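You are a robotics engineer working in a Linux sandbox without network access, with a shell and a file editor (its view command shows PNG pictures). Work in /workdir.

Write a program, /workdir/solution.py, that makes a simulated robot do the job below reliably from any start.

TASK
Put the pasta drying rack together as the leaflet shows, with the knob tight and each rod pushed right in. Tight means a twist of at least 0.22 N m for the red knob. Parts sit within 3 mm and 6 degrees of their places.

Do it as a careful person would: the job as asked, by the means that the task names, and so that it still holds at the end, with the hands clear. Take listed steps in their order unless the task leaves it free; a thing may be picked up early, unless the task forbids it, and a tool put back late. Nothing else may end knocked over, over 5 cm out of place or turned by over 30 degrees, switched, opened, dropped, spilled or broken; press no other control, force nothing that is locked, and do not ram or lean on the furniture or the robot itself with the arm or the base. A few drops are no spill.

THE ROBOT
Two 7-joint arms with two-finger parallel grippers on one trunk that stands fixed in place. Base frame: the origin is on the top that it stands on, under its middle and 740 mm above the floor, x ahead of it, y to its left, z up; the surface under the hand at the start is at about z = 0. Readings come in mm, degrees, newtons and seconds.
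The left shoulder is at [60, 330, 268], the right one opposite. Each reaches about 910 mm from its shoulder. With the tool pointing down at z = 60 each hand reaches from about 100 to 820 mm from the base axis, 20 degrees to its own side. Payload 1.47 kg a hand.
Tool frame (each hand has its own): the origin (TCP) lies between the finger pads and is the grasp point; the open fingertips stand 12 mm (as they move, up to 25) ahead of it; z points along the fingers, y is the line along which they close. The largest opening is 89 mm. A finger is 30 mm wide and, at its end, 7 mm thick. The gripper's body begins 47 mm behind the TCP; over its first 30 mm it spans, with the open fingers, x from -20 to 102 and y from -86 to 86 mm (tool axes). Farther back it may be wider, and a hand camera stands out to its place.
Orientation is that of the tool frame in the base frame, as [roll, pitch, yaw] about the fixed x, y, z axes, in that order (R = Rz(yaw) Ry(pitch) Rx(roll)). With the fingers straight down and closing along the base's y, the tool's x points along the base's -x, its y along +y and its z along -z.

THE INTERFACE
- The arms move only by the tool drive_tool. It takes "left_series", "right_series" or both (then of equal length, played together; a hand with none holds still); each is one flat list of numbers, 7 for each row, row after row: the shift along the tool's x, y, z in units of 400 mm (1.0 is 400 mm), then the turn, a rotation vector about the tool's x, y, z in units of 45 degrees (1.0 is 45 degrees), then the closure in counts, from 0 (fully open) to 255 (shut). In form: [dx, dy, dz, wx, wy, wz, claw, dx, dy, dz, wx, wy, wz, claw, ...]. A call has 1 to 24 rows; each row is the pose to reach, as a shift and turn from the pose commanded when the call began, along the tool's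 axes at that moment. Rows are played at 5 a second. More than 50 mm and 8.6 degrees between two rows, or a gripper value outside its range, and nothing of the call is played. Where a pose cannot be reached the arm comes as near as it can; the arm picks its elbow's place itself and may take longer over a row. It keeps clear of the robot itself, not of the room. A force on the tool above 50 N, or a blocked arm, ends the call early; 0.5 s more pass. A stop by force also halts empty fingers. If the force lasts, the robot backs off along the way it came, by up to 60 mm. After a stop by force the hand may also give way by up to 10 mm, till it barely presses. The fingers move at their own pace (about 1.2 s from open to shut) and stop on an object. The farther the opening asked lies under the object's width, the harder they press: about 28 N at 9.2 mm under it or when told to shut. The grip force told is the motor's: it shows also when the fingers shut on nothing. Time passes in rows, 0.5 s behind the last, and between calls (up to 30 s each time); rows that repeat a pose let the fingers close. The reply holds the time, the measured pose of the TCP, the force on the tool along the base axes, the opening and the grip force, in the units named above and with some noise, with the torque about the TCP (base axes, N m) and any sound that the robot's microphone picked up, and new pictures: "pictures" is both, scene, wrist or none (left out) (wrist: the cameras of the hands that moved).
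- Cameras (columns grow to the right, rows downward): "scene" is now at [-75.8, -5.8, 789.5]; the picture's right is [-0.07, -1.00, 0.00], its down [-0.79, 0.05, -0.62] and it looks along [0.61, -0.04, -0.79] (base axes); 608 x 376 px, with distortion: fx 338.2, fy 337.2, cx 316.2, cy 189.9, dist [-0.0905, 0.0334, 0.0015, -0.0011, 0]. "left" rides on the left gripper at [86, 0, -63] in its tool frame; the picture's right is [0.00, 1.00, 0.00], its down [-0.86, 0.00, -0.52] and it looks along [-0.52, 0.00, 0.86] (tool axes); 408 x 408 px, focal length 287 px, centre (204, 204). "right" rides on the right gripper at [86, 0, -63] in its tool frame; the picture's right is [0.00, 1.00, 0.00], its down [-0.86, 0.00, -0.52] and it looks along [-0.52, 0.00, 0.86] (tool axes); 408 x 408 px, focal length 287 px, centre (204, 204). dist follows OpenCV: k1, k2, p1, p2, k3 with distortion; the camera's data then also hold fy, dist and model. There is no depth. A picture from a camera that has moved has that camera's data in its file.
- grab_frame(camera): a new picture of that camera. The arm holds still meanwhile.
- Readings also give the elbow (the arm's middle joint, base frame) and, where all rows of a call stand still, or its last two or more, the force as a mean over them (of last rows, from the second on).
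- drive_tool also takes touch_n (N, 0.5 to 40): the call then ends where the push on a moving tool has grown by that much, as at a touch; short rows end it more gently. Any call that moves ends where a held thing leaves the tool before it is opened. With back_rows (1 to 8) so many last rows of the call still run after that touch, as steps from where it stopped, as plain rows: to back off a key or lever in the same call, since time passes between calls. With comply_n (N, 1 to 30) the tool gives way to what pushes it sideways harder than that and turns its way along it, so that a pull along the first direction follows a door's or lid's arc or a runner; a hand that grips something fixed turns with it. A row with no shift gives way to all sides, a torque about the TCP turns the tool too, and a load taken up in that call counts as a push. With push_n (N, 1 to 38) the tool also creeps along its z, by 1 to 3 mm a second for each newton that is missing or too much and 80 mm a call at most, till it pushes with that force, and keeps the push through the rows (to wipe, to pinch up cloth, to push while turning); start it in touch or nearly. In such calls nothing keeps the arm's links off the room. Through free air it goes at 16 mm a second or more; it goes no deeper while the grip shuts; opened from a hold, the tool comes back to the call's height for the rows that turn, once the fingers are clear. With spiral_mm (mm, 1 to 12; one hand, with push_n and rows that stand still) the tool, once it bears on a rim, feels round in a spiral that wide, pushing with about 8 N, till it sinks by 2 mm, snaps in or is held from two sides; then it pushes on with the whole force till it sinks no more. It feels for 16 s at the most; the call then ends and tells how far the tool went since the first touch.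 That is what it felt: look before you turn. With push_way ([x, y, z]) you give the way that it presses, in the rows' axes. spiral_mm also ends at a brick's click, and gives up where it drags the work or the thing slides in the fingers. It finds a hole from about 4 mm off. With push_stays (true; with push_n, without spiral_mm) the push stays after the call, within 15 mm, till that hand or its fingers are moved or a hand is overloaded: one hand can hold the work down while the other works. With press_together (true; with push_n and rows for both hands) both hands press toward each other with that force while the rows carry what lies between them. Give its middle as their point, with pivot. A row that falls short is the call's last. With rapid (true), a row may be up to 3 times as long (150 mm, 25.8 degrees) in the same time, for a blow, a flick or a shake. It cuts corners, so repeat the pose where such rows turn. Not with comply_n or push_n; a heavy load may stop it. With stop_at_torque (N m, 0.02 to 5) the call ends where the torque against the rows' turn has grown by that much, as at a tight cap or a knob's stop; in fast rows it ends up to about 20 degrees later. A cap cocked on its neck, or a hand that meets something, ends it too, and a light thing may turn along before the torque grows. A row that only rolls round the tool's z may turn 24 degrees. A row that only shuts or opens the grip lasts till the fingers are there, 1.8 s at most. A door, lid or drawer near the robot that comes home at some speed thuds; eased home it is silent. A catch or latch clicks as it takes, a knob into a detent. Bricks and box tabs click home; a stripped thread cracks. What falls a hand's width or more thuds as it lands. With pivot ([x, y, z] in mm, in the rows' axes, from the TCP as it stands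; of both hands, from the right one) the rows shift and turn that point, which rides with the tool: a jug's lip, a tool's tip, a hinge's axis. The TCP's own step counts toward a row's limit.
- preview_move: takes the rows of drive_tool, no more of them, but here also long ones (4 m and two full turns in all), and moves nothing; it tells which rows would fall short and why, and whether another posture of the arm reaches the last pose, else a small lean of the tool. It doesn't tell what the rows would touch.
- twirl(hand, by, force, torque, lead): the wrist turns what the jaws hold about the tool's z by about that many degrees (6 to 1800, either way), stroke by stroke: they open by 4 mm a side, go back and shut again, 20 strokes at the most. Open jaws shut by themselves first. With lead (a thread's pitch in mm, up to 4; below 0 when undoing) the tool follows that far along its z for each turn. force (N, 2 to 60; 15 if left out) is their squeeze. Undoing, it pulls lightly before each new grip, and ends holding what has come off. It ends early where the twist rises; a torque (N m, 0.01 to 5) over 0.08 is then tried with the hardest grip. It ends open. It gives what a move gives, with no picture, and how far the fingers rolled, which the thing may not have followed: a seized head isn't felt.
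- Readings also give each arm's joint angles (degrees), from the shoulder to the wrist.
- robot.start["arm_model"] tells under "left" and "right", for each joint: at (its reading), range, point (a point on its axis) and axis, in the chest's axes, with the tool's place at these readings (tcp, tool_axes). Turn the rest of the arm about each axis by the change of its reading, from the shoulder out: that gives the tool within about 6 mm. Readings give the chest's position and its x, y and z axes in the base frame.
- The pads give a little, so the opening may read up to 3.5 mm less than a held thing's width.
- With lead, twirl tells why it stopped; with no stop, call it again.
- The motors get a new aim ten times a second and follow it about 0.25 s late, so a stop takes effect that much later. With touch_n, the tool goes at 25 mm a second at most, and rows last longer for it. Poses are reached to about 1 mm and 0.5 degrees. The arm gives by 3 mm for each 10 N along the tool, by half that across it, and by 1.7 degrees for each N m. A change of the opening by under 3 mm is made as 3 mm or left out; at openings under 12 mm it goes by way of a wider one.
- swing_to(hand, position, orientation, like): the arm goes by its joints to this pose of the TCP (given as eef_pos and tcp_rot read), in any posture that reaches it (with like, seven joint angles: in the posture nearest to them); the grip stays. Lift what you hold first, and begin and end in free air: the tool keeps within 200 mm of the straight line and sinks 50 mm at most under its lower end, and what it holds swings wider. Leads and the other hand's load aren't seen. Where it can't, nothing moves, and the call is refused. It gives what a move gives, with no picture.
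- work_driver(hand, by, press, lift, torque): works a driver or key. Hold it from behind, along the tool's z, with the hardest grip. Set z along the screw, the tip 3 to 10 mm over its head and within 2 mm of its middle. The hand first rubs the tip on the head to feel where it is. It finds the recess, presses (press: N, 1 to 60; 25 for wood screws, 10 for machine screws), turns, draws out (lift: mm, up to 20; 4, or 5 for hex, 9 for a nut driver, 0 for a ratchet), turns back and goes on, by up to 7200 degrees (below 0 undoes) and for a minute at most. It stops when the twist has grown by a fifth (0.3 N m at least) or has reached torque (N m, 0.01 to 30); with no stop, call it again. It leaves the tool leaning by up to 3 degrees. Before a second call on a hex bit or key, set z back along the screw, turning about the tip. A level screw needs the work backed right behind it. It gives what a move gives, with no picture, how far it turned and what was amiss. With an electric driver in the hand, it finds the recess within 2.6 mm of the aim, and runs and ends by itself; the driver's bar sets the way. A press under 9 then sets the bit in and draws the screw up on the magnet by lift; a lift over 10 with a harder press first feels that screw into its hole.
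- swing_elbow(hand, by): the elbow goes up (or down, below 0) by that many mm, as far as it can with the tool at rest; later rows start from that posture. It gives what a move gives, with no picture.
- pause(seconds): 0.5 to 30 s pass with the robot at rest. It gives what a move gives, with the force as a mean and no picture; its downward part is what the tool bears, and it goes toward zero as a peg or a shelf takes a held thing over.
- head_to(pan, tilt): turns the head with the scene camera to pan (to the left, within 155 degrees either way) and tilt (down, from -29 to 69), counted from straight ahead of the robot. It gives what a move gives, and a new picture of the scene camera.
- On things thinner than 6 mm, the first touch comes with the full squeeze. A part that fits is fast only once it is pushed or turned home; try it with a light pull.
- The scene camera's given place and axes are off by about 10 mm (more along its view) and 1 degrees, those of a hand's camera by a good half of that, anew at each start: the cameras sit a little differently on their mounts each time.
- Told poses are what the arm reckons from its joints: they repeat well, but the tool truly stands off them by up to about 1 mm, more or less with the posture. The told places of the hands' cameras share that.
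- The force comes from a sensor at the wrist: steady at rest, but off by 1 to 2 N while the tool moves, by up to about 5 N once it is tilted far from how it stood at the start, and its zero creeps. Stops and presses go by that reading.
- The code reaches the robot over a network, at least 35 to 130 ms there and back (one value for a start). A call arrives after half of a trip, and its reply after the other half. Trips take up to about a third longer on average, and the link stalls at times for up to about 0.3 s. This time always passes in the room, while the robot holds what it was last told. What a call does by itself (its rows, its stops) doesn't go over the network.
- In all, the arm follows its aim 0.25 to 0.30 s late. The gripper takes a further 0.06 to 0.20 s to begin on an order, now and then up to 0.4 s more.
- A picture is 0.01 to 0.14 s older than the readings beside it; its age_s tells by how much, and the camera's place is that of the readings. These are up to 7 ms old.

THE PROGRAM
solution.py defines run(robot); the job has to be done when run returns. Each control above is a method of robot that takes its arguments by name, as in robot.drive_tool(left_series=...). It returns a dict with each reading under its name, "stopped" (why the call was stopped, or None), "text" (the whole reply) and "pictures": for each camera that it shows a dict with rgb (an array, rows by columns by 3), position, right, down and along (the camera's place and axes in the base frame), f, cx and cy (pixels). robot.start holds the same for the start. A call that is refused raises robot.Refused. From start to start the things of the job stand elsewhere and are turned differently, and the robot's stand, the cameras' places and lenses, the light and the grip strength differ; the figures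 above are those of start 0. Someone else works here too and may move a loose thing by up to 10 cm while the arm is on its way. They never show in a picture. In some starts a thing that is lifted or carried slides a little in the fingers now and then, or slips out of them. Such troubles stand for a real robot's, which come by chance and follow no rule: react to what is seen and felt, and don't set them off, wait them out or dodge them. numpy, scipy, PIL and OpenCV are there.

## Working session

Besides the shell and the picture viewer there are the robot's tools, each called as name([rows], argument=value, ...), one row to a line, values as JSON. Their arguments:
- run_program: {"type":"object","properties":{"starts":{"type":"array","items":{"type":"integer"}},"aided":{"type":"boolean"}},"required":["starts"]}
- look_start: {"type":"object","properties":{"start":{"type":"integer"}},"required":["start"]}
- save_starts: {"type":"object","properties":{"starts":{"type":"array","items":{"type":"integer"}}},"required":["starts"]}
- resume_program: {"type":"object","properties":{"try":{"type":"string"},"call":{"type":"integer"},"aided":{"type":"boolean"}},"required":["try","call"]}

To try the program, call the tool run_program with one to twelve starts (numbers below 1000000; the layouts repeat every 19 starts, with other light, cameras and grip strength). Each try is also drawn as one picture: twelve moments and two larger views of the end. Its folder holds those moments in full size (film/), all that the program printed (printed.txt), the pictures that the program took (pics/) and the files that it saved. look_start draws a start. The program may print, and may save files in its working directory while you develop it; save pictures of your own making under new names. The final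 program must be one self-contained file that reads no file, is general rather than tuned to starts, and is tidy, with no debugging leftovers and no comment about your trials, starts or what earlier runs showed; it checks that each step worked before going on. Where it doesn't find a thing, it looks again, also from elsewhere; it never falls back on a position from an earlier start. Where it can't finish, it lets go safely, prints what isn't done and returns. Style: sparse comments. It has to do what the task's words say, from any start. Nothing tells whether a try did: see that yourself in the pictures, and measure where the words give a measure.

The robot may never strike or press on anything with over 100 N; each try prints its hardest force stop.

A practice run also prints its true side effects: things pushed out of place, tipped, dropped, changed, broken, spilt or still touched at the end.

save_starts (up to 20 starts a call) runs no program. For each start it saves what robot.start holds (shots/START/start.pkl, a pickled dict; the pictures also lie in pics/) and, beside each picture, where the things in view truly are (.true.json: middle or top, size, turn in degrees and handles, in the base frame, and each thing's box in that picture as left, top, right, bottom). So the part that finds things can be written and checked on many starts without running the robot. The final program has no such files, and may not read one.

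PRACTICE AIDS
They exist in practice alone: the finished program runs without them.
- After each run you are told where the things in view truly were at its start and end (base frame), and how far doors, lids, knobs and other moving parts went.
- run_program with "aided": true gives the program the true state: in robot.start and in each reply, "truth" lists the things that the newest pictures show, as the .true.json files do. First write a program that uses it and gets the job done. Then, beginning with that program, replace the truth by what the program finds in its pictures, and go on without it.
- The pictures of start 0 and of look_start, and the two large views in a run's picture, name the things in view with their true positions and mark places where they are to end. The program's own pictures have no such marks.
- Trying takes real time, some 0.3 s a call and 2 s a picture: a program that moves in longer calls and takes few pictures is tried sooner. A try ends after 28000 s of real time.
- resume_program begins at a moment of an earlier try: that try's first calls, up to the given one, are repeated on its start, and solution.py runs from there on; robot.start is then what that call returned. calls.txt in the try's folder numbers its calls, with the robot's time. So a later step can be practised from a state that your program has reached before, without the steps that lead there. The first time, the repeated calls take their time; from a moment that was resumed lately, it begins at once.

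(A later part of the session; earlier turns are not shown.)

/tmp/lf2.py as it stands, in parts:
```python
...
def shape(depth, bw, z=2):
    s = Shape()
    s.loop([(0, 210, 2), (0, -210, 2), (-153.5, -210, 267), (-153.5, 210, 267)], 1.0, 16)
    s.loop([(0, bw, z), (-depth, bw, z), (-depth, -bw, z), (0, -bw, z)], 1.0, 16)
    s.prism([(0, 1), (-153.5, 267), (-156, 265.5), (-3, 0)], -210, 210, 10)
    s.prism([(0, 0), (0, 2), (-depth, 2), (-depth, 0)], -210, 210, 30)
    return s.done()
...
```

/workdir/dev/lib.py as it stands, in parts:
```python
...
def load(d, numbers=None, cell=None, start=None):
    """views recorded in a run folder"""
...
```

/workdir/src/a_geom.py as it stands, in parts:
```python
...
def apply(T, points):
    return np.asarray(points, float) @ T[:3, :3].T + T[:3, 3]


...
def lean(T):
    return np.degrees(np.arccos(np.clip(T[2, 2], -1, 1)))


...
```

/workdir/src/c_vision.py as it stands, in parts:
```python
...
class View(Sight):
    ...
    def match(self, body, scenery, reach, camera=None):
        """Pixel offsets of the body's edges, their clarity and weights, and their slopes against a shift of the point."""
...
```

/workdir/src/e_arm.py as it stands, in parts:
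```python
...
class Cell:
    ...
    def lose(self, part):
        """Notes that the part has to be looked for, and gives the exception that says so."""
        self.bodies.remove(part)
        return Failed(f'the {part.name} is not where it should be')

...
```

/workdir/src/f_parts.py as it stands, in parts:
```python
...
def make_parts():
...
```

```bash
cd /workdir; mkdir -p bak/ctx9a; cp src/*.py bak/ctx9a; for s in 38 39 40 41 42 43 44 45 46; do echo "--- $s"; grep "DROPP\|MISHAP\|REFUSED\|find \|closely\|grazed\|touched\|on the rack\|stopped" runs/037_start$s/notes.txt | grep -v "twirl\|_drop_act < play" | sed 's/ | None |/ |/; s/ < fit_part < build//; s/ < fit_rod < build//; s/Failed//; s/is not where it should be/lost/' | grep -v "lost') | check_hold < _drop" | cut -c1-150 | awk '{k=$0; sub(/^\[[^]]*\]/,"",k); if (k!=p) print; p=k}'; done
```

```text
--- 38
[88 v31] DROPPING post from [ 464.61 -393.79  113.88]
[100 v35] find post at [ 464.53 -260.72    0.  ] 0.78 [ 463.54 -389.63   35.26] [-0.01  1.   -0.  ]
[104 v37]  closely 0.86 [-0.16  0.2  -0.3   0.01  6.29  0.06]
[114 v40] REFUSED swing_to it found no way there; nothing moved
[147 v49] DROPPING pale hub from [ 551.95 -447.04   47.62]
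[159 v53] find pale hub at [ 552.   -451.14    0.  ] 0.92 [ 559.75 -459.49    5.83] [-0.   -0.16  0.99]
[163 v55]  closely 0.91 [-0.2   0.14  0.2   0.09 -0.03  0.46]
[671 v216] DROPPING rod 8 from [601.65  34.7  229.39]
[683 v218] rod 8 on the rack 0.45
[687 v220] find rod 8 at [601.95  34.8    0.  ] 0.72 [604.41  28.29   4.78] [-0.99  0.15  0.01]
[691 v222]  closely 0.76 [-0.1   0.27  0.59 -0.17 -0.22  0.01]
[698 v224]  grazed True [-0.04 -0.34 -2.85 -0.09 -0.13 -0.21]
--- 39
[66 v26] DROPPING arched foot from [475.42  38.58  18.17]
[75 v28] arched foot on the rack 0.77 [ 0.94 -0.5  -0.5  -0.32 -0.79  0.76]
[85 v31] DROPPING post from [ 463.93 -393.65  114.53]
[97 v35] find post at [ 464.48 -260.41    0.  ] 0.75 [ 462.9  -390.37   35.27] [ 0.    1.   -0.01]
[101 v37]  closely 0.80 [ 0.44 -0.03 -0.42  0.18 -7.38  0.08]
[243 v78] REFUSED swing_to it found no way there; nothing moved
[523 v159] DROPPING rod 4 from [574.6  -36.7  174.91]
[533 v161] rod 4 on the rack 0.45
[537 v163] find rod 4 at [574.6  -36.67   0.  ] 0.77 [ 329.74 -118.75   29.19] [-0.07  1.   -0.05]
[543 v165]  closely 0.50 [ 3.75 -6.81  3.21  3.29 -0.36 -3.46]
[548 v166] MISHAP ('the rod 4 lost') | take < insert
[559 v170] find rod 4 at [ 335.8  -127.02    0.  ] 0.70 [560.46 -63.63  15.82] [-0.88  0.48  0.  ]
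[563 v172]  closely 0.80 [ 2.92  1.65 -3.99 -2.55 -4.32 -4.77]
[570 v174]    ! drive_tool stopped in row 6 (right hand): the force on the tool passed its limit at 50 N (the readings are from after the stop); the c
[570 v174]  grazed True [-0.84  0.95 -0.9   0.04  0.27 -0.07]
[571 v174]    ! drive_tool stopped in row 1 (right hand): the force on the tool passed its limit at 50 N (the readings are from after the stop); the c
[634 v194] DROPPING rod 5 from [470.48 177.51 228.9 ]
[644 v196] rod 5 on the rack 0.45
[648 v198] find rod 5 at [470.48 177.51   0.  ] 0.78 [445.45 176.04  15.08] [-0.02  1.   -0.01]
[652 v200]  closely 0.77 [-0.01  0.33  0.1   0.04  0.18 -0.  ]
[659 v202]  grazed True [ 0.37 -0.42 -2.26 -0.03 -0.03 -0.09]
--- 40
[86 v31] DROPPING post from [ 463.85 -393.63   74.37]
[99 v35] find post at [ 463.91 -260.6     0.  ] 0.81 [ 463.89 -391.33   35.02] [ 0.  1. -0.]
[103 v37]  closely 0.86 [-0.13 -0.17 -0.22  0.1   4.18  0.05]
[154 v53] DROPPING pale hub from [ 552.97 -385.87   50.78]
[166 v57] find pale hub at [ 553.05 -386.03    0.  ] 0.89 [ 560.21 -393.11    9.87] [0. 0. 1.]
[170 v59]  closely 0.88 [ 0.08  0.2  -0.08  0.1  -0.09 -0.13]
[222 v75] DROPPING collar from [474.17  34.19 255.96]
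[230 v77] collar on the rack 0.71 [ 0.28 -0.42  0.36 -0.38 -0.39  0.46]
[515 v160] MISHAP ('a rod does not go in') | insert
[623 v191] DROPPING rod 4 from [575.76 122.03 176.05]
[633 v193] rod 4 on the rack 0.45
[637 v195] find rod 4 at [575.86 122.13   0.  ] 0.77 [716.18  23.94   6.33] [0.65 0.76 0.02]
[641 v197]  closely 0.80 [ 0.85  1.17 -0.6  -1.75 -0.08 -0.34]
[648 v199]  grazed True [ 0.29  0.36 -2.16 -0.05 -0.04 -0.12]
--- 41
[36 v15] touched on the way True [-0.33  0.72  8.47 -0.12  0.    0.11]
[37 v15] MISHAP ('the notched foot lost') | take < set_foot < build
[41 v17] find notched foot at [485.64  22.01   0.  ] 0.90 [574.05  44.02  -0.64] [0. 0. 1.]
[45 v19]  closely 0.90 [-0.25  0.14  0.02 -0.    0.07  0.  ]
[99 v36] REFUSED swing_to it found no way there; nothing moved
[106 v38] DROPPING post from [481.42  37.02  63.96]
[114 v40] post on the rack 0.45
[118 v42] find post at [481.01  36.67   0.  ] 0.82 [521.6   55.16  30.2 ] [ 0.8  -0.6  -0.08]
[123 v44]  closely 0.81 [-0.47 -0.19  1.73  1.77  0.2  -0.15]
[123 v44] MISHAP ('the post cannot be reached') | take < lower_on
--- 42
[192 v62] DROPPING dark hub from [472.36 -38.77 255.12]
[201 v64] dark hub on the rack 0.73 [ 0.43  0.22 -0.34 -0.59 -0.68  0.04]
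[214 v67] REFUSED swing_to it found no way there; nothing moved
[241 v76] MISHAP ('the left arm finds no way') | follow < watch < lower_on
[250 v78] REFUSED swing_to it found no way there; nothing moved
[396 v123] DROPPING rod 3 from [ 354.2  -112.67  241.59]
[410 v127] find rod 3 at [ 354.   -112.77    0.  ] 0.83 [ 375.8  -152.03   17.51] [ 0.68  0.73 -0.  ]
[415 v129]  closely 0.85 [ 0.08  0.25  0.69  7.69 -6.69  0.92]
[567 v179] DROPPING rod 6 from [617.53 -36.65 227.8 ]
[579 v181] rod 6 on the rack 0.45
[583 v183] find rod 6 at [617.53 -36.65   0.  ] 0.82 [619.99 -76.04   5.31] [ 1.    0.02 -0.01]
[587 v185]  closely 0.84 [-0.28  0.14  0.44  1.17 -0.27  0.03]
[594 v187]  grazed True [-0.42 -0.34 -2.34 -0.3   0.05  0.38]
--- 43
[115 v39]    ! drive_tool stopped in row 5 (right hand): the held thing left the tool; the commanded pose is now the measured one
[126 v43] find pale hub at [ 579.82 -430.63    0.  ] 0.83 [ 581.17 -431.1    10.6 ] [-0.01 -0.31  0.95]
[130 v45]  closely 0.83 [-0.09  0.08  0.62  0.12  0.44 -0.81]
[234 v75] REFUSED swing_to it found no way there; nothing moved
[423 v137] DROPPING rod 3 from [404.13 123.67 300.42]
[435 v141] find rod 3 at [404.13 123.97   0.  ] 0.84 [282.68  30.68  12.89] [ 0.02  1.   -0.  ]
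[440 v143]  closely 0.87 [-5.68  0.21  0.81  0.39 -0.21 -0.04]
[471 v153] DROPPING rod 4 from [405.56 -66.09 175.09]
[481 v155] rod 4 on the rack 0.45
[485 v157] find rod 4 at [406.06 -66.49   0.  ] 0.75 [402.91 110.    26.23] [-0.52  0.83 -0.17]
[494 v159]  closely 0.74 [ 0.01  1.16 -0.97  1.5   0.57 -0.22]
[504 v161]  grazed True [ 0.95 -0.23 -2.77  0.16 -0.18  0.03]
[568 v183] DROPPING rod 5 from [558.38 108.42 175.08]
[578 v185] rod 5 on the rack 0.45
[582 v187] find rod 5 at [558.57 108.49   0.  ] 0.81 [691.53  14.57   5.02] [0.58 0.81 0.02]
[586 v189]  closely 0.80 [ 0.29  0.26  0.63 -1.81 -0.43 -0.36]
[595 v191]  grazed True [-0.29 -0.32 -2.06  0.09 -0.11 -0.08]
[687 v222] DROPPING rod 7 from [353.24   3.88 218.34]
[698 v225] find rod 7 at [352.54   3.88   0.  ] 0.79 [433.06  22.44  16.13] [0.95 0.32 0.  ]
[703 v226]  closely 0.71 [ -4.56   6.33  10.36   4.66 -13.43  10.24]
[762 v243] DROPPING rod 8 from [300.32 262.09 307.74]
[774 v247] find rod 8 at [300.62 261.99   0.  ] 0.81 [302.9  258.86   4.16] [-0.07  1.   -0.  ]
[778 v249]  closely 0.77 [ 0.24  0.33  0.87 -0.28  0.05 -0.04]
[785 v251]  grazed True [ 1.47 -0.88 -2.47  0.15 -0.4  -0.15]
[820 v263] MISHAP ('the rod 3 cannot be reached') | take < insert
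--- 44
[44 v18] DROPPING notched foot from [477.74  35.81  12.11]
[61 v22]    ! swing_to stopped (right hand): the held thing left the tool; the commanded pose is now the measured one
[61 v22] MISHAP ('the arched foot lost') | stopped (right hand): the held thing left the tool; the commanded pose is now the measured one | check_hold
[71 v26] find arched foot at [ 389.47 -279.09    0.  ] 0.88 [ 392.79 -266.26   10.29] [ 0. -0.  1.]
[76 v28]  closely 0.89 [-0.35 -0.05 -0.19 -0.09  0.17  0.  ]
[177 v58] REFUSED swing_to it found no way there; nothing moved
[185 v62] DROPPING collar from [479.17  35.13 255.6 ]
[238 v68] MISHAP ('the collar does not go on') | lower_on
[312 v90] REFUSED swing_to it found no way there; nothing moved
[345 v103] DROPPING knob from [479.24  34.61 271.99]
[376 v105] MISHAP ('the rack is not where it was') | measure < line_up < lower_on
[490 v138] REFUSED swing_to it found no way there; nothing moved
[535 v152] DROPPING rod 3 from [555.36 326.45  67.68]
[547 v156] find rod 3 at [555.33 326.25   0.  ] 0.77 [555.46 324.47  27.05] [-0.02  1.   -0.01]
[551 v158]  closely 0.81 [ 0.05 -0.15  0.03  0.58  0.47  0.2 ]
[707 v212] DROPPING rod 6 from [475.01 -81.77 228.41]
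[720 v214] rod 6 on the rack 0.45
[724 v216] find rod 6 at [474.81 -81.97   0.  ] 0.78 [478.39 -82.7   15.06] [-0.02  0.99 -0.1 ]
[728 v218]  closely 0.87 [-0.    0.57 -0.17 -1.74  0.62 -0.13]
[825 v249] DROPPING rod 8 from [542.95  86.95 266.64]
[833 v251] rod 8 on the rack 0.45
[839 v253] find rod 8 at [543.23  87.96   0.  ] 0.63 [595.04 -81.27   6.3 ] [ 1.   -0.01 -0.  ]
[845 v255]  closely 0.50 [ 2.9  -8.09  0.76 -0.12 -0.08  0.56]
[845 v255] MISHAP ('the rod 8 cannot be reached') | take < insert
--- 45
[209 v70] DROPPING dark hub from [484.84  35.35 274.94]
[218 v72] dark hub on the rack 0.71 [ 0.43 -0.01  0.2  -0.52 -1.05  0.94]
[329 v108] DROPPING rod 1 from [571.4  115.02 175.41]
[339 v110] rod 1 on the rack 0.45
[343 v112] find rod 1 at [571.6  115.22   0.  ] 0.66 [456.82 -81.24  11.61] [ 1.   -0.01 -0.03]
[348 v114]  closely 0.56 [-1.7  -1.57 -1.76 -0.26 -1.73  1.15]
[352 v115] MISHAP ('the rod 1 lost') | take < insert
[360 v119] find rod 1 at [454.76 -82.9    0.  ] 0.79 [630.75  58.56  17.77] [ 0.7   0.72 -0.  ]
[364 v121]  closely 0.64 [  2.56   4.11 -16.35  -0.22   1.08   0.13]
[371 v123]  grazed True [ 0.62  0.63 -1.22 -0.02  0.1  -0.16]
[637 v208] DROPPING rod 7 from [333.94 322.68 307.37]
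[649 v212] find rod 7 at [334.04 322.68   0.  ] 0.67 [458.02 278.87  44.03] [1.   0.01 0.05]
[653 v214]  closely 0.49 [  0.91  -3.28 -12.21   0.58   2.93  -0.75]
[659 v216] touched on the way None [ 0.18  0.15 -0.05  0.01  0.04  0.03]
[660 v216] MISHAP ('the rod 7 lost') | take < insert
[668 v220] find rod 7 at [460.33 270.76   0.  ] 0.81 [336.63 324.47   6.59] [-0.01  1.   -0.01]
[672 v222]  closely 0.81 [ 0.11 -0.13 -0.14  0.15 -0.45 -0.06]
[714 v236] MISHAP ('the rod 7 cannot be reached') | take < insert
--- 46
[404 v127] REFUSED swing_to it found no way there; nothing moved
[404 v127] DROPPING rod 2 from [709.91 126.88 427.49]
[417 v131] find rod 2 at [709.91 126.68   0.  ] 0.00
[421 v133] find rod 2 at [ 609.73 -161.07   -0.68] 0.00
[425 v135] find rod 2 at [600.79 138.8   -0.45] 0.00
[430 v137] find rod 2 at [ 617.78 -430.95   -0.88] 0.00
[434 v139] find rod 2 at [592.74 408.68  -0.24] 0.00
[438 v141] find rod 2 at [ 409.82 -167.03   -0.6 ] 0.61 [297.81  -8.62   8.02] [-0.03  1.    0.  ]
[442 v143]  closely 0.47 [-1.38  1.51 -3.28  0.5   0.44 -0.3 ]
[446 v145] find rod 2 at [400.88 132.84  -0.37] 0.00
[452 v147] find rod 2 at [ 417.87 -436.91   -0.8 ] 0.00
[456 v149] find rod 2 at [392.82 402.72  -0.16] 0.00
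[456 v149] MISHAP ('the rod 2 was not found') | find_again < find_part < recover < build
[466 v153] find rod 2 at [296.43  -7.1    0.  ] 0.00
[471 v155] find rod 2 at [ 609.73 -161.07   -0.68] 0.63 [556.84  24.06   7.05] [ 1.    0.04 -0.01]
[475 v157]  closely 0.56 [ 0.3   5.95 -7.15 -0.05 -0.27 -0.11]
[485 v160] REFUSED swing_to it found no way there; nothing moved
[566 v188] DROPPING rod 5 from [583.2   72.92 210.43]
[579 v192] find rod 5 at [583.3   72.52   0.  ] 0.73 [605.71  44.13  14.39] [ 0.64  0.77 -0.01]
[581 v193]  closely 0.72 [ 0.11  0.39  0.55  0.79  0.42 -0.04]
[589 v195]  grazed True [ 0.27 -0.24 -1.68 -0.04 -0.1   0.1 ]
[594 v196] REFUSED swing_to it found no way there; nothing moved
[702 v231] DROPPING rod 7 from [ 518.89 -196.47  228.34]
[714 v233] rod 7 on the rack 0.45
[718 v235] find rod 7 at [ 519.34 -196.07    0.  ] 0.77 [ 518.08 -192.85   23.31] [0.08 1.   0.01]
[722 v237]  closely 0.77 [-0.65 -0.24 -7.53 -0.24  0.04  0.08]
[729 v239]  grazed True [ 0.06 -0.48 -3.17  0.11 -0.03 -0.05]
[781 v255] MISHAP ('the rod 2 cannot be reached') | take < insert
```

```bash
cd /workdir; sed -n '/DROPPING rod 3/,/DROPPING rod 4/p' runs/037_start43/notes.txt | cut -c1-200; echo ......; sed -n '/DROPPING rod 8/,$p' runs/037_start43/notes.txt | cut -c1-200 | head -60
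```

```text
[423 v137] DROPPING rod 3 from [404.13 123.67 300.42]
[424 v137]    ! drive_tool heard: thud
[425 v137] MISHAP Failed('the rod 3 is not where it should be') | None | check_hold < _drop_act < swing < follow < team_up < insert < fit_rod < build
[425 v137] == 13 putting in rod 3 t=902 real=1597 cpu=174 rss=251
[431 v139]    0.69/0.70/892: notc 0.77 arch 0.76 post 0.68 pale 0.70 dark 0.72 coll 0.59 wash 0.63 knob 0.56 [-4.73  4.25 -0.15 -1.01 -1.07  1.1 ]
[435 v141] find rod 3 at [404.13 123.97   0.  ] 0.84 [282.68  30.68  12.89] [ 0.02  1.   -0.  ]
[440 v143]  closely 0.87 [-5.68  0.21  0.81  0.39 -0.21 -0.04]
[444 v144] take rod 4: left cost 4.5 w10 tilt 0 seen 0.81 [-0.86 -0.65  0.    0.08 -0.    0.01]
[447 v145]  between the fingers 0.82 [-0.08  0.08  0.18 -0.13 -0.01 -0.07]
[450 v146]  width 9.7 in hand 0.68 0.63 [-0.08  0.21 -0.13 -0.14 -0.05 -0.14]
[456 v146]  watch (250, 100, 70, 0) blur 0.28
[458 v148]  width 9.7 in hand 0.73 0.68 [ 0.09  0.04 -0.22 -0.04 -0.    0.06]
[458 v148]    0.71/0.71/667: notc 0.78 arch 0.78 post 0.70 pale 0.65 dark 0.70 coll 0.46 wash 0.53 knob 0.67 rod  0.73 [-0.11  1.07 -0.33 -0.07 -0.06 -0.18] [ 0.09 -0.18 -0.22  0.14  0.11  0.03]
[460 v148]  team [ 0.38 -0.34 -0.86] aide [-0.53  0.47 -0.71] -42
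[461 v149]    0.69/0.69/804: notc 0.76 arch 0.76 post 0.67 pale 0.71 dark 0.69 coll 0.53 wash 0.59 knob 0.62 [-0.41 -1.49 -0.09  0.09 -0.06  0.19]
[466 v149]  hold None 34.0 [ 0.3  0.5 -0.3]
[468 v151]  width 9.7 in hand 0.76 0.71 [ 0.15 -0.01  0.44  0.03  0.03  0.01]
[468 v151]    0.68/0.68/936: notc 0.78 arch 0.77 post 0.71 pale 0.70 dark 0.64 coll 0.57 wash 0.54 knob 0.54 rod  0.79 [0.34 0.29 0.19 0.1  0.06 0.2 ] [-0.2  -0.04 -0.08  0.08 -0.11 -0.02]
[471 v153]    0.68/0.68/963: notc 0.80 arch 0.76 post 0.72 pale 0.69 dark 0.64 coll 0.56 wash 0.50 knob 0.52 rod  0.76 [-0.11 -0.02 -0.18 -0.02 -0.04 -0.28] [-0.07  0.01 -0.03  0.    0.03 -0.01]
[471 v153] DROPPING rod 4 from [405.56 -66.09 175.09]
......
[762 v243] DROPPING rod 8 from [300.32 262.09 307.74]
[763 v243]    ! drive_tool heard: thud
[764 v243] MISHAP Failed('the rod 8 is not where it should be') | None | check_hold < _drop_act < swing < follow < team_up < insert < fit_rod < build
[764 v243] == 17 putting in rod 7 t=1677 real=3091 cpu=480 rss=251
[770 v245]    0.71/0.71/828: notc 0.80 arch 0.77 post 0.67 pale 0.74 dark 0.68 coll 0.53 wash 0.63 knob 0.56 [-0.62 -0.41 -0.09  0.1  -0.17  0.94]
[774 v247] find rod 8 at [300.62 261.99   0.  ] 0.81 [302.9  258.86   4.16] [-0.07  1.   -0.  ]
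[778 v249]  closely 0.77 [ 0.24  0.33  0.87 -0.28  0.05 -0.04]
[781 v250] take rod 8: left cost 9.6 w10 tilt 1 seen 0.88 [-0.08  0.3   0.16 -0.2  -0.02 -0.03]
[784 v251]  between the fingers 0.80 [-0.1   0.18  0.34  0.24 -0.01  0.05]
[785 v251]  grazed True [ 1.47 -0.88 -2.47  0.15 -0.4  -0.15]
[788 v252]  width 10.1 in hand 0.67 0.62 [ 0.2   1.14  0.29 -1.01 -0.26  0.17]
[793 v252]  watch (180, 100, 30, 180) blur 0.19
[795 v254]  width 10.1 in hand 0.78 0.74 [-0.23  0.4   0.03 -0.37  0.26 -0.02]
[795 v254]    0.66/0.68/314: notc 0.76 arch 0.83 post 0.59 pale 0.51 dark 0.69 coll 0.00 wash 0.39 knob 0.55 rod  0.79 [ 0.06  0.2   0.4   0.13 -0.05 -0.72] [ 0.16  0.04 -0.2  -0.03  0.03 -0.  ]
[798 v254]  team [ 0.03 -0.49 -0.87] aide [ 0.15  0.69 -0.71] -102
[799 v255]    0.65/0.65/515: notc 0.76 arch 0.71 post 0.60 pale 0.61 dark 0.72 coll 0.30 wash 0.67 knob 0.50 [-0.26 -1.01  0.36  0.07  0.02  0.42]
[802 v255]  hold None 33.6 [ 0.   0.5 -0.3]
[804 v257]  width 10.1 in hand 0.79 0.74 [-0.45  0.17  0.04 -0.15  0.02  0.02]
[804 v257]    0.63/0.65/545: notc 0.74 arch 0.83 post 0.54 pale 0.63 dark 0.70 coll 0.53 wash 0.51 knob 0.50 rod  0.78 [ 0.85  1.09 -0.5  -0.12  0.09 -0.92] [ 0.34 -0.12 -0.14  0.12 -0.01  0.01]
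[807 v259]  width 10.1 in hand 0.78 0.73 [ 0.02  0.04  0.15 -0.03  0.06 -0.05]
[807 v259]    0.66/0.65/580: notc 0.78 arch 0.84 post 0.53 pale 0.62 dark 0.68 coll 0.50 wash 0.50 knob 0.49 rod  0.78 [-0.77 -0.03  0.12  0.01 -0.06 -0.08] [ 0.07 -0.06 -0.19  0.08  0.02  0.01]
[813 v261]    0.55/0.59/272: notc 0.51 arch 0.55 post 0.00 pale 0.65 dark 0.68 coll 0.47 wash 0.50 knob 0.39 rod  0.72 [ 1.46  0.13 -0.25 -0.09  0.21 -0.51] [-0.42 -0.02 -0.05  0.06  0.1   0.01]
[813 v261]  in True felt -1.1 [0.77 0.2  0.96] [-0.8 -0.7  0. ]
[814 v261]  drooped True [-0.1 -0.5  1. ]
[818 v263]  rod 0.82
[820 v263]  sits [ 2.4   3.6   0.66 -3.32  1.55  0.02]
[820 v263] == 18 putting in rod 8 t=1793 real=3302 cpu=517 rss=251
[820 v263] MISHAP Failed('the rod 3 cannot be reached') | None | take < insert < fit_rod < build
[820 v263] == 18 putting in rod 8 t=1793 real=3305 cpu=519 rss=251
[824 v265]    0.72/0.72/958: notc 0.82 arch 0.79 post 0.70 pale 0.73 dark 0.71 coll 0.64 wash 0.64 knob 0.51 [-1.13 -0.93  0.3   0.15 -0.25  1.9 ]
[824 v265] MISHAP Failed('the rod 3 cannot be reached') | None | take < insert < fit_rod < build
[824 v265] == 18 putting in rod 8 t=1800 real=3318 cpu=527 rss=251
[829 v267]    0.72/0.72/944: notc 0.83 arch 0.76 post 0.79 pale 0.67 dark 0.70 coll 0.62 wash 0.65 knob 0.59 [-0.53  0.24  0.   -0.07 -0.02 -0.56]
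[829 v267] MISHAP Failed('the rod 3 cannot be reached') | None | take < insert < fit_rod < build
[829 v267] == 18 putting in rod 8 t=1812 real=3337 cpu=536 rss=251
[833 v269]    0.74/0.74/953: notc 0.82 arch 0.74 post 0.82 pale 0.71 dark 0.73 coll 0.60 wash 0.72 knob 0.60 [ 0.06 -0.13 -0.08  0.02  0.03  0.71]
[833 v269] MISHAP Failed('the rod 3 cannot be reached') | None | take < insert < fit_rod < build
[833 v269] == 18 putting in rod 8 t=1823 real=3353 cpu=543 rss=251
[838 v271]    0.70/0.71/718: notc 0.80 arch 0.79 post 0.50 pale 0.73 dark 0.69 coll 0.00 wash 0.52 knob 0.72 [ 0.22  0.34 -0.32 -0.09 -0.04 -1.54]
[838 v271] MISHAP Failed('the rod 3 cannot be reached') | None | take < insert < fit_rod < build
[838 v271] == 18 putting in rod 8 t=1836 real=3370 cpu=551 rss=251
[842 v273]    0.71/0.71/955: notc 0.82 arch 0.74 post 0.65 pale 0.68 dark 0.73 coll 0.45 wash 0.68 knob 0.56 [-0.1  -0.02 -0.06  0.04  0.01  1.5 ]
[842 v273] MISHAP Failed('the rod 3 cannot be reached') | None | take < insert < fit_rod < build
[842 v273] == 18 putting in rod 8 t=1848 real=3385 cpu=558 rss=251
[847 v275]    0.70/0.70/944: notc 0.80 arch 0.78 post 0.77 pale 0.68 dark 0.64 coll 0.62 wash 0.55 knob 0.54 [ 0.7  -0.58  0.24  0.09  0.06 -0.55]
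[847 v275] MISHAP Failed('the rod 3 cannot be reached') | None | take < insert < fit_rod < build
```

```bash
cd /workdir; sed -n '/\[559 v170/,/\[575/p' runs/037_start39/notes.txt | cut -c1-330; cat dev/lg.py; awk '/^(568|569|570|571|572) /{p=1} /^573 /{p=0} p' runs/037_start39/log.txt | grep -i "^5\|right_eef\|right_contact\|right_width\|stopped" | cut -c1-300
```

```text
[559 v170] find rod 4 at [ 335.8  -127.02    0.  ] 0.70 [560.46 -63.63  15.82] [-0.88  0.48  0.  ]
[563 v172]  closely 0.80 [ 2.92  1.65 -3.99 -2.55 -4.32 -4.77]
[566 v173] take rod 4: right cost 9.7 w10 tilt 5 seen 0.87 [-0.12  0.03  0.04  0.11  0.2   0.  ]
[569 v174]  between the fingers 0.85 [ 0.15  0.22 -0.1  -0.13 -0.15  0.44]
[570 v174]    ! drive_tool stopped in row 6 (right hand): the force on the tool passed its limit at 50 N (the readings are from after the stop); the commanded pose is now the measured one
[570 v174]  grazed True [-0.84  0.95 -0.9   0.04  0.27 -0.07]
[571 v174]    ! drive_tool stopped in row 1 (right hand): the force on the tool passed its limit at 50 N (the readings are from after the stop); the commanded pose is now the measured one
[573 v175]  width 9.6 in hand 0.74 0.69 [ 0.11 -0.04  0.65 -0.12 -0.54  0.64]
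[579 v175]  watch (180, 220, 12, 180) blur 0.27
[581 v177]  width 9.6 in hand 0.67 0.62 [ 0.28  0.   -0.27  0.02  0.61 -0.1 ]
[581 v177]    0.65/0.65/432: notc 0.71 arch 0.75 post 0.74 pale 0.57 dark 0.60 coll 0.00 wash 0.38 knob 0.46 rod  0.67 [-0.01 -0.03  0.09 -0.07 -0.04 -0.05] [ 0.    0.01 -0.32 -0.01  0.06  0.01]
[585 v177]  team [ 0.55  0.67 -0.5 ] aide [-0.12 -0.7  -0.71] 81
[586 v178]    0.60/0.60/524: notc 0.70 arch 0.74 post 0.32 pale 0.56 dark 0.64 coll 0.52 wash 0.58 knob 0.50 [-0.36 -0.17 -0.28  0.07  0.03  0.91]
[590 v178]  hold None 33.5 [-0.5 -0.5 -0.2]
[592 v180]  width 9.6 in hand 0.71 0.66 [ 0.02  0.06  0.44 -0.05 -0.07 -0.02]
[592 v180]    0.62/0.62/734: notc 0.70 arch 0.76 post 0.70 pale 0.66 dark 0.59 coll 0.51 wash 0.51 knob 0.45 rod  0.71 [ 0.08  0.06  0.29  0.01 -0.01 -0.77] [-0.04  0.01 -0.4  -0.    0.08  0.01]
[595 v182]  width 9.6 in hand 0.71 0.66 [ 0.04  0.15  0.64 -0.14 -0.06 -0.02]
[595 v182]    0.63/0.63/734: notc 0.76 arch 0.72 post 0.70 pale 0.65 dark 0.58 coll 0.49 wash 0.56 knob 0.47 rod  0.71 [ 0.38 -0.13  0.1  -0.13  0.01 -0.  ] [-0.03 -0.16 -0.47  0.12  0.2   0.01]
[600 v184]    0.63/0.63/518: notc 0.78 arch 0.73 post 0.70 pale 0.67 dark 0.54 coll 0.51 wash 0.54 knob 0.43 rod  0.74 [-1.18 -0.03 -0.23  0.11 -0.16 -0.11] [ 0.21 -0.04 -0.19  0.03  0.09  0.02]
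[600 v184]  in True felt 0.1 [0.47 0.05 1.23] [ 2.1 -0.1 -1.2]
[601 v184]  drooped False [ 1.   0.5 -2.6]
[605 v186]  rod 0.76
[607 v186]  sits [2.55 0.8  1.25 0.24 1.79 0.01]
[607 v186] == 15 putting in rod 5 t=1242 real=2292 cpu=313 rss=281
[611 v187] take rod 5: left cost 1.3 w10 tilt 0 seen 0.83 [-1.03  0.06  0.04 -0.15  0.01  0.1 ]
[614 v188]  between the fingers 0.83 [-0.   -0.33  0.08  0.48  0.02  0.01]
[617 v189]  width 9.6 in hand 0.68 0.61 [ 0.15 -0.44 -0.15  0.41  0.09 -0.01]
[622 v189]  watch (180, 60, 70, 0) blur 0.27
[624 v191]  width 9.6 in hand 0.65 0.60 [-0.41  0.04  0.13  0.01 -0.36 -0.1 ]
[624 v191]    0.63/0.63/429: notc 0.75 arch 0.71 post 0.38 pale 0.57 dark 0.71 coll 0.31 wash 0.69 knob 0.43 rod  0.65 [ 0.22 -0.05  0.11  0.1  -0.09  0.55] [-0.03 -0.02  0.34  0.03 -0.05 -0.  ]
[628 v191]  team [ 0.01  0.01 -1.  ] aide [-0.54  0.45 -0.71] -39
[629 v192]    0.63/0.63/571: notc 0.00 arch 0.48 post 0.50 pale 0.64 dark 0.72 coll 0.46 wash 0.69 knob 0.48 [ 0.43  0.52 -0.46 -0.11  0.05 -0.09]
[632 v192]  hold None 34.1 [1.  0.  0.3]
[634 v194]  width 9.6 in hand 0.68 0.63 [ 0.14  0.14 -0.2  -0.09  0.19  0.01]
[634 v194]    0.63/0.62/702: notc 0.75 arch 0.77 post 0.50 pale 0.66 dark 0.68 coll 0.51 wash 0.57 knob 0.46 rod  0.67 [ 0.28  0.06  0.43 -0.03  0.1  -0.56] [ 0.16 -0.15 -0.24  0.15  0.14 -0.  ]
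[634 v194] DROPPING rod 5 from [470.48 177.51 228.9 ]
[635 v194]    ! drive_tool heard: thud
[636 v194] MISHAP Failed('the rod 5 is not where it should be') | None | check_hold < _drop_act < play < drive < line_up < insert < fit_rod < build
[636 v194] == 15 putting in rod 5 t=1300 real=2396 cpu=329 rss=281
[644 v196]    0.66/0.66/898: notc 0.77 arch 0.72 post 0.59 pale 0.70 dark 0.67 coll 0.68 wash 0.58 knob 0.44 [ 0.86 -0.18 -0.34  0.04  0.17  0.49]
[644 v196] rod 5 on the rack 0.45
[648 v198] find rod 5 at [470.48 177.51   0.  ] 0.78 [445.45 176.04  15.08] [-0.02  1.   -0.01]
[652 v200]  closely 0.77 [-0.01  0.33  0.1   0.04  0.18 -0.  ]
[655 v201] take rod 5: left cost 8.8 w10 tilt 1 seen 0.81 [-0.44  0.07 -0.19  0.39  0.   -0.01]
[658 v202]  between the fingers 0.71 [-0.05 -0.48  0.28 -0.08  0.02  0.07]
[659 v202]  grazed True [ 0.37 -0.42 -2.26 -0.03 -0.03 -0.09]
[662 v203]  width 9.6 in hand 0.60 0.55 [-0.02  0.37  0.42 -0.32  0.46  0.12]
[667 v203]  watch (180, 60, 70, 0) blur 0.24
[669 v205]  width 9.6 in hand 0.60 0.56 [-0.   -0.14 -0.45  0.16 -0.63  0.09]
[669 v205]    0.63/0.63/335: notc 0.67 arch 0.74 post 0.59 pale 0.62 dark 0.70 coll 0.38 wash 0.68 knob 0.42 rod  0.61 [-1.39 -0.48  0.23  0.08 -0.25  0.19] [-0.06 -0.02 -0.02  0.03 -0.01  0.02]
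[673 v205]  team [ 0.    0.01 -1.  ] aide [-0.55  0.45 -0.71] -39
[674 v206]    0.63/0.63/574: notc 0.00 arch 0.49 post 0.59 pale 0.63 dark 0.73 coll 0.50 wash 0.67 knob 0.47 [ 0.15  0.49 -0.5  -0.14  0.   -0.3 ]
[681 v206]  hold None 34.1 [1.1 0.  0.3]
[683 v208]  width 9.6 in hand 0.66 0.60 [ 0.11  0.03 -0.24 -0.05  0.14  0.02]
[683 v208]    0.61/0.61/624: notc 0.69 arch 0.73 post 0.60 pale 0.65 dark 0.67 coll 0.57 wash 0.59 knob 0.46 rod  0.67 [-0.09 -0.19  0.55  0.05  0.01 -0.19] [-0.03 -0.05  0.01  0.02 -0.01  0.  ]
[686 v210]    0.60/0.60/627: notc 0.69 arch 0.61 post 0.60 pale 0.64 dark 0.67 coll 0.56 wash 0.57 knob 0.46 rod  0.62 [ 0.04 -0.24  0.11  0.03 -0.   -0.07] [-0.05  0.05  0.13 -0.1  -0.09 -0.08]
[695 v212]    0.51/0.59/328: notc 0.49 arch 0.41 post 0.00 pale 0.65 dark 0.64 coll 0.49 wash 0.44 knob 0.56 rod  0.62 [ 0.85 -1.06 -0.02  0.15  0.21  1.57] [-0.31 -0.05  0.24  0.13 -0.12  0.31]
[695 v212]  in True felt -0.5 [1.06 0.05 0.73] [-0.5  0.4 -0.9]
[696 v212]  drooped False [-0.2 -0.5 -2.3]
[700 v214]  rod 0.77
[702 v214]  sits [ 3.15 -2.18  0.35  1.7   2.15 -0.02]
[702 v214] == 16 putting in rod 6 t=1416 real=2669 cpu=361 rss=281
[707 v215] take rod 6: left cost 4.7 w10 tilt 0 seen 0.82 [-1.    0.29  0.14 -0.01  0.01  0.01]
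[710 v216]  between the fingers 0.81 [-0.   -0.39  0.16 -0.07 -0.01  0.03]
[713 v217]  width 9.9 in hand 0.66 0.61 [ 0.03 -0.13 -0.15  0.11 -0.17  0.1 ]
[721 v217]  watch (180, 240, 12, 0) blur 0.21
[723 v219]  width 9.9 in hand 0.69 0.63 [ 0.08 -0.18  0.83  0.14 -0.21 -0.01]
[723 v219]    0.73/0.73/330: notc 0.77 arch 0.72 post 0.63 pale 0.00 dark 0.79 coll 0.00 wash 0.31 knob 0.74 rod  0.69 [-1.29  0.61  0.07 -0.12 -0.22 -0.79] [ 0.1  -0.01 -0.62 -0.01  0.12 -0.01]
[726 v219]  team [ 0.86  0.1  -0.5 ] aide [-0.56  0.44 -0.7 ] -38
[727 v220]    0.69/0.69/435: notc 0.72 arch 0.67 post 0.00 pale 0.66 dark 0.79 coll 0.42 wash 0.60 knob 0.62 [ 0.41  0.62 -0.55 -0.08 -0.04 -1.03]
[731 v220]  hold None 34.1 [0.8 0.3 0.4]
[733 v222]  width 9.9 in hand 0.69 0.64 [-0.11 -0.05  0.62  0.03 -0.15  0.02]
[733 v222]    0.67/0.66/614: notc 0.79 arch 0.71 post 0.62 pale 0.63 dark 0.70 coll 0.51 wash 0.51 knob 0.63 rod  0.69 [-0.25 -0.58  0.36  0.08  0.04  0.05] [ 0.05  0.   -0.41 -0.02  0.15 -0.01]
[736 v224]  width 9.9 in hand 0.66 0.60 [-0.42  0.27  1.05 -0.18 -0.02 -0.08]
[736 v224]    0.66/0.66/625: notc 0.81 arch 0.70 post 0.54 pale 0.65 dark 0.69 coll 0.52 wash 0.51 knob 0.61 rod  0.65 [ 0.02 -0.62  0.23  0.08  0.12  0.22] [ 0.08  0.1  -0.42 -0.01 -0.18 -0.11]
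[741 v226]    0.60/0.60/460: notc 0.82 arch 0.68 post 0.43 pale 0.65 dark 0.60 coll 0.57 wash 0.45 knob 0.50 rod  0.62 [-0.61  1.95 -0.29 -0.29 -0.15 -0.45] [ 0.42 -0.15 -0.61  0.11  0.26 -0.07]
[741 v226]  in True felt -0.9 [ 0.86 -0.26  1.45] [-0.6 -2.  -1.3]
[742 v226]  drooped False [-1.3 -1.2 -1.5]
[746 v228]  rod 0.72
[748 v228]  sits [ 2.12  2.1   1.87 -2.42  1.12  0.02]
[748 v228] == 17 putting in rod 7 t=1493 real=2849 cpu=381 rss=281
[753 v229] take rod 7: left cost 1.7 w10 tilt 0 seen 0.86 [-0.55  0.09  0.05 -0.22 -0.   -0.29]
[756 v230]  between the fingers 0.80 [ 0.05 -0.28  0.19  0.13  0.01  0.13]
[759 v231]  width 9.6 in hand 0.62 0.57 [-0.05 -0.16  0.01  0.04 -0.06  0.44]
[764 v231]  watch (180, 100, 12, 180) blur 0.25
[766 v233]  width 9.6 in hand 0.67 0.62 [-0.54 -0.15  0.83  0.09 -0.61  0.07]
[766 v233]    0.73/0.73/421: notc 0.79 arch 0.73 post 0.71 pale 0.27 dark 0.73 coll 0.00 wash 0.34 knob 0.75 rod  0.66 [ 1.07 -0.31 -0.06  0.08  0.06  1.66] [ 0.17  0.12 -0.28 -0.12  0.07 -0.03]
[769 v233]  team [ 0.04 -0.5  -0.86] aide [-0.15  0.39 -0.91] -70
[770 v234]    0.67/0.67/483: notc 0.75 arch 0.74 post 0.28 pale 0.54 dark 0.76 coll 0.00 wash 0.59 knob 0.67 [ 0.22 -0.09 -0.32  0.01  0.06  0.45]
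[772 v234]  hold None 33.5 [ 0.6 -0.3  0.2]
[774 v236]  width 9.6 in hand 0.70 0.65 [-0.05 -0.13  0.25  0.1   0.07  0.01]
[774 v236]    0.68/0.68/724: notc 0.79 arch 0.75 post 0.65 pale 0.54 dark 0.68 coll 0.00 wash 0.62 knob 0.55 rod  0.69 [-0.1   0.15  0.37 -0.04 -0.03 -0.27] [ 0.09  0.12 -0.3  -0.12  0.03 -0.02]
[777 v238]    0.69/0.69/737: notc 0.79 arch 0.76 post 0.68 pale 0.58 dark 0.68 coll 0.00 wash 0.62 knob 0.58 rod  0.68 [-0.32 -0.09 -0.15 -0.01 -0.04 -0.07] [ 0.07  0.01 -0.22 -0.05  0.28  0.02]
[783 v240]    0.63/0.64/571: notc 0.77 arch 0.71 post 0.61 pale 0.56 dark 0.65 coll 0.00 wash 0.60 knob 0.38 rod  0.72 [ 0.95 -0.7   0.19  0.24  0.19  0.5 ] [-0.18  0.16  0.32 -0.12 -0.59 -0.14]
[783 v240]  in True felt -0.5 [-0.09  0.4   0.19] [-1.2 -0.3 -0.4]
[784 v240]  drooped False [-0.8 -0.3  0.3]
[788 v242]  rod 0.78
[790 v242]  sits [ 2.96 -0.32  0.64  0.72  2.04 -0.01]
[790 v242] == 18 putting in rod 8 t=1568 real=3022 cpu=399 rss=281
[794 v243] take rod 8: left cost 1.5 w10 tilt 0 seen 0.84 [-0.8  -0.4  -0.05 -0.18  0.01  0.15]
[797 v244]  between the fingers 0.80 [-0.13  0.17  0.23  0.22 -0.01 -0.03]
[800 v245]  width 9.6 in hand 0.65 0.60 [-0.02 -0.32 -0.05  0.24  0.1   0.28]
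[807 v245]  watch (180, 100, 12, 180) blur 0.25
[809 v247]  width 9.6 in hand 0.71 0.66 [ 0.11  0.26  0.31 -0.23 -0.16  0.01]
[809 v247]    0.69/0.69/438: notc 0.77 arch 0.68 post 0.55 pale 0.45 dark 0.73 coll 0.00 wash 0.37 knob 0.68 rod  0.69 [ 0.    1.12  0.07 -0.25 -0.04 -0.78] [ 0.16 -0.28 -0.48  0.26  0.08  0.03]
[812 v247]  team [ 0.06 -0.49 -0.87] aide [ 0.05  0.42 -0.9 ] -98
[813 v248]    0.67/0.67/499: notc 0.81 arch 0.70 post 0.34 pale 0.54 dark 0.72 coll 0.00 wash 0.59 knob 0.66 [-0.23 -0.45 -0.6   0.06 -0.07 -0.77]
[815 v248]  hold None 33.5 [ 0.3 -0.1  0.6]
[817 v250]  width 9.6 in hand 0.71 0.67 [-0.05  0.3   0.44 -0.24  0.03 -0.01]
[817 v250]    0.65/0.65/754: notc 0.79 arch 0.66 post 0.49 pale 0.60 dark 0.67 coll 0.00 wash 0.58 knob 0.56 rod  0.71 [ 0.38  0.26  0.51 -0.04  0.09  0.18] [ 0.1  -0.27 -0.52  0.26  0.04  0.  ]
[820 v252]  width 9.6 in hand 0.74 0.69 [-0.19  0.34  0.37 -0.26 -0.11 -0.13]
[820 v252]    0.65/0.65/778: notc 0.79 arch 0.68 post 0.52 pale 0.57 dark 0.67 coll 0.00 wash 0.59 knob 0.54 rod  0.72 [-0.18 -0.06 -0.24 -0.02  0.02 -0.08] [-0.06 -0.19 -0.23  0.16  0.03  0.02]
[825 v254]    0.63/0.63/583: notc 0.78 arch 0.67 post 0.52 pale 0.58 dark 0.64 coll 0.00 wash 0.59 knob 0.44 rod  0.68 [-0.76 -0.31  0.31  0.06 -0.09  0.54] [ 0.07 -0.33  0.16  0.25  0.15  0.2 ]
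[825 v254]  in True felt -0.4 [0.7  0.54 0.22] [ 0.5 -0.7 -0.6]
[826 v254]  drooped False [ 0.3  0.2 -0.8]
[830 v256]  rod 0.74
[832 v256]  sits [ 3.01 -1.67  0.58  1.72  2.21  0.01]
[832 v256] == 19 making sure that all rods are right in t=1643 real=3165 cpu=417 rss=281
[837 v258]    0.65/0.66/910: notc 0.79 arch 0.72 post 0.65 pale 0.72 dark 0.64 coll 0.68 wash 0.55 knob 0.41 [ 0.32 -0.05 -0.05 -0.03 -0.03  0.8 ]
[837 v258]    0.67/0.67/902: notc 0.79 arch 0.74 post 0.64 pale 0.72 dark 0.64 coll 0.68 wash 0.56 knob 0.42 rod  0.63 rod  0.61 rod  0.70 rod  0.68 rod  0.64 rod  0.68 rod  0.58 rod  0.68 [-0.21  0.07 -0.06 -0.01 -0.01 -0.92] [-1.38 -0.01  0.76  0.14 -0.1   0.3 ] [-0.19  0.25  0.13  0.03 -0.11  0.01]
[837 v258]  final [-0.28  1.25  1.47  0.21  1.62  1.26  1.2   0.17]
"""lg.py run a b : short log"""
import sys,re,glob
d=glob.glob(f'/workdir/runs/{sys.argv[1]}')[0]; a,b=int(sys.argv[2]),int(sys.argv[3])
txt=open(d+'/log.txt').read()
for m in re.finditer(r'^(\d+) (\w+) (\{.*?\}) v(\d+)\n(.*?)(?=^\d+ \w+ \{|\Z)',txt,re.S|re.M):
    n=int(m[1])
    if a<=n<=b:
        f=dict(re.findall(r'^([\w ,]+): (.*)$',m[5],re.M))
        c=lambda k:f.get(k,'').replace(' ','')
        print(n,m[2][:6],m[3][:28] if m[2]!='swing_to' else m[3][9:16],'t',f.get('t'),'L',c('left_eef_pos'),c('left_contact_force'),c('left_width'),'R',c('right_eef_pos'),c('right_contact_force'),c('right_width'),'|',f.get('stopped','')[:60],f.get('heard',''))
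568 drive_tool {'touch_n': 5} v173
right_eef_pos: [573.8, -69.4, 34.6]
right_contact_force: [1.2, 0.4, 0.5]
right_width: 18.5
569 grab_frame {'camera': 'right'} v173
570 drive_tool {'touch_n': 3} v174
right_eef_pos: [574.2, -68.8, 34.6]
right_contact_force: [-7.0, -1.2, 28.7]
right_width: 18.5
stopped in row 6 (right hand): the force on the tool passed its limit at 50 N (the readings are from after the stop); the commanded pose is now the measured one
571 drive_tool {} v174
right_eef_pos: [573.9, -69.1, 34.1]
right_contact_force: [-11.1, -3.2, 39.3]
right_width: 12.0
stopped in row 1 (right hand): the force on the tool passed its limit at 50 N (the readings are from after the stop); the commanded pose is now the measured one
572 drive_tool {} v174
right_eef_pos: [573.9, -69.0, 74.6]
right_contact_force: [1.1, 0.4, -0.1]
right_width: 9.6
```

```bash
cd /workdir/dev; cat > finds.py <<'E'
"""finds.py run : after each look_closely, the believed pose against the nearest true one"""
from lib import *
import re
N={'post':'rack post','collar':'red collar','washer':'brass washer','knob':'red knob'}
for d in sorted(glob.glob('/workdir/runs/'+sys.argv[1])):
    name=None
    for l in open(d+'/notes.txt'):
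        m=re.match(r'\[\d+ v(\d+)\] find (.*) at .*?\] (\d\.\d\d)',l)
        if m: name,s0,v0=m[2],m[3],int(m[1])
        m=re.match(r'\[\d+ v(\d+)\]  closely (\d\.\d\d)',l)
        if not m or (len(sys.argv)>2 and sys.argv[2] not in name): continue
        n=int(m[1])
        try: r=pickle.load(open(f'{d}/v{n:03d}.pkl','rb'))
        except FileNotFoundError: continue
        B=[T for nm,T,h in r['bodies'] if nm==name]
        tr=[t for k in range(v0-2,n+1) for t in pickle.load(open(f'{d}/v{k:03d}.pkl','rb'))['state'].get('truth',[]) if t['name']==('drying rod' if 'rod' in name else N.get(name,name))]
        if not B: print(d[-2:],n,name,s0,m[2],'rejected'); continue
        p=apply(B[0],{x.name:x for x in make_parts()}[name].shape.middle)
        t=min(tr,key=lambda t:np.linalg.norm(p-t['centre']))
        print(d[-2:],f'v{v0}-{n}',name,s0,m[2],p.round(),f'lean {lean(B[0]):.0f} err',(p-t['centre']).round(),'tilt',t['tilt'])
E
OMP_NUM_THREADS=1 python3 finds.py '037_*' rod; grep "take rod" ../runs/037_start43/notes.txt | cut -c1-70
```

```text
38 v220-222 rod 8 0.72 0.76 [604.  29.   5.] lean 90 err [0. 1. 0.] tilt 90
39 v163-165 rod 4 0.77 0.50 [ 333. -126.   32.] lean 91 err [ -97.  -88. -139.] tilt 92
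39 v170-172 rod 4 0.70 0.80 [563. -62.  12.] lean 85 err [0. 0. 1.] tilt 95
39 v198-200 rod 5 0.78 0.77 [445. 176.  15.] lean 89 err [0. 0. 0.] tilt 90
40 v195-197 rod 4 0.77 0.80 [717.  25.   6.] lean 90 err [0. 0. 1.] tilt 90
42 v127-129 rod 3 0.83 0.85 [ 376. -152.   18.] lean 80 err [-0.  0.  0.] tilt 80
42 v183-185 rod 6 0.82 0.84 [620. -76.   6.] lean 90 err [-0.  0.  1.] tilt 90
43 v141-143 rod 3 0.84 0.87 [277.  31.  14.] lean 90 err [-126.  -80.  -10.] tilt 82
43 v157-159 rod 4 0.75 0.74 [403. 111.  25.] lean 98 err [-0.  0.  1.] tilt 82
43 v187-189 rod 5 0.81 0.80 [692.  15.   6.] lean 90 err [-0.  1.  1.] tilt 90
43 v225-226 rod 7 0.79 0.71 [428.  29.  26.] lean 104 err [13.  7.  3.] tilt 76
43 v247-249 rod 8 0.81 0.77 [303. 259.   5.] lean 90 err [0. 0. 0.] tilt 90
44 v156-158 rod 3 0.77 0.81 [556. 324.  27.] lean 90 err [-0.  0.  0.] tilt 90
44 v216-218 rod 6 0.78 0.87 [478. -82.  15.] lean 82 err [ 0. -0. -0.] tilt 82
44 v253-255 rod 8 0.63 0.50 [598. -89.   7.] lean 90 err [  53.  -62. -165.] tilt 92
45 v112-114 rod 1 0.66 0.56 [455. -83.  10.] lean 90 err [-183. -149.    5.] tilt 90
45 v119-121 rod 1 0.79 0.64 [633.  63.   1.] lean 89 err [-5. -3. -4.] tilt 90
45 v212-214 rod 7 0.67 0.49 [459. 276.  32.] lean 90 err [ 83. -40.   5.] tilt 90
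45 v220-222 rod 7 0.81 0.81 [337. 324.   6.] lean 90 err [-0.  0.  1.] tilt 90
46 143 rod 2 0.61 0.47 rejected
46 v155-157 rod 2 0.63 0.56 [557.  30.  -0.] lean 90 err [  -9. -135.  -27.] tilt 90
46 v192-193 rod 5 0.73 0.72 [606.  45.  15.] lean 90 err [ 1. -0. -0.] tilt 90
46 v235-237 rod 7 0.77 0.77 [ 517. -193.   16.] lean 90 err [-1. -1.  1.] tilt 90
[311 v99] take rod 1: left cost 1.7 w10 tilt 0 seen 0.83 [-0.32  0.24 
[348 v113] take rod 2: left cost 3.4 w10 tilt 20 seen 0.88 [-1.01  0.2
[416 v135] take rod 3: left cost 3.3 w10 tilt 20 seen 0.89 [-0.73 -0.0
[444 v144] take rod 4: left cost 4.5 w10 tilt 0 seen 0.81 [-0.86 -0.65
[500 v160] take rod 4: left cost 10.0 w10 tilt 26 seen 0.76 [ 0.42  0.
[544 v174] take rod 5: left cost 1.5 w10 tilt 1 seen 0.84 [-0.97 -0.09
[591 v190] take rod 5: right cost 13.1 w10 tilt 20 seen 0.70 [ 0.03 -0
[632 v204] take rod 6: left cost 1.4 w10 tilt 0 seen 0.87 [-0.86 -0.15
[677 v220] take rod 7: left cost 5.1 w10 tilt 0 seen 0.89 [-0.85  0.24
[710 v227] take rod 7: right cost 4.0 w10 tilt 14 seen 0.67 [-0.58  0.
[755 v241] take rod 8: left cost 2.0 w10 tilt 0 seen 0.88 [-1.03  0.23
[781 v250] take rod 8: left cost 9.6 w10 tilt 1 seen 0.88 [-0.08  0.3 
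```

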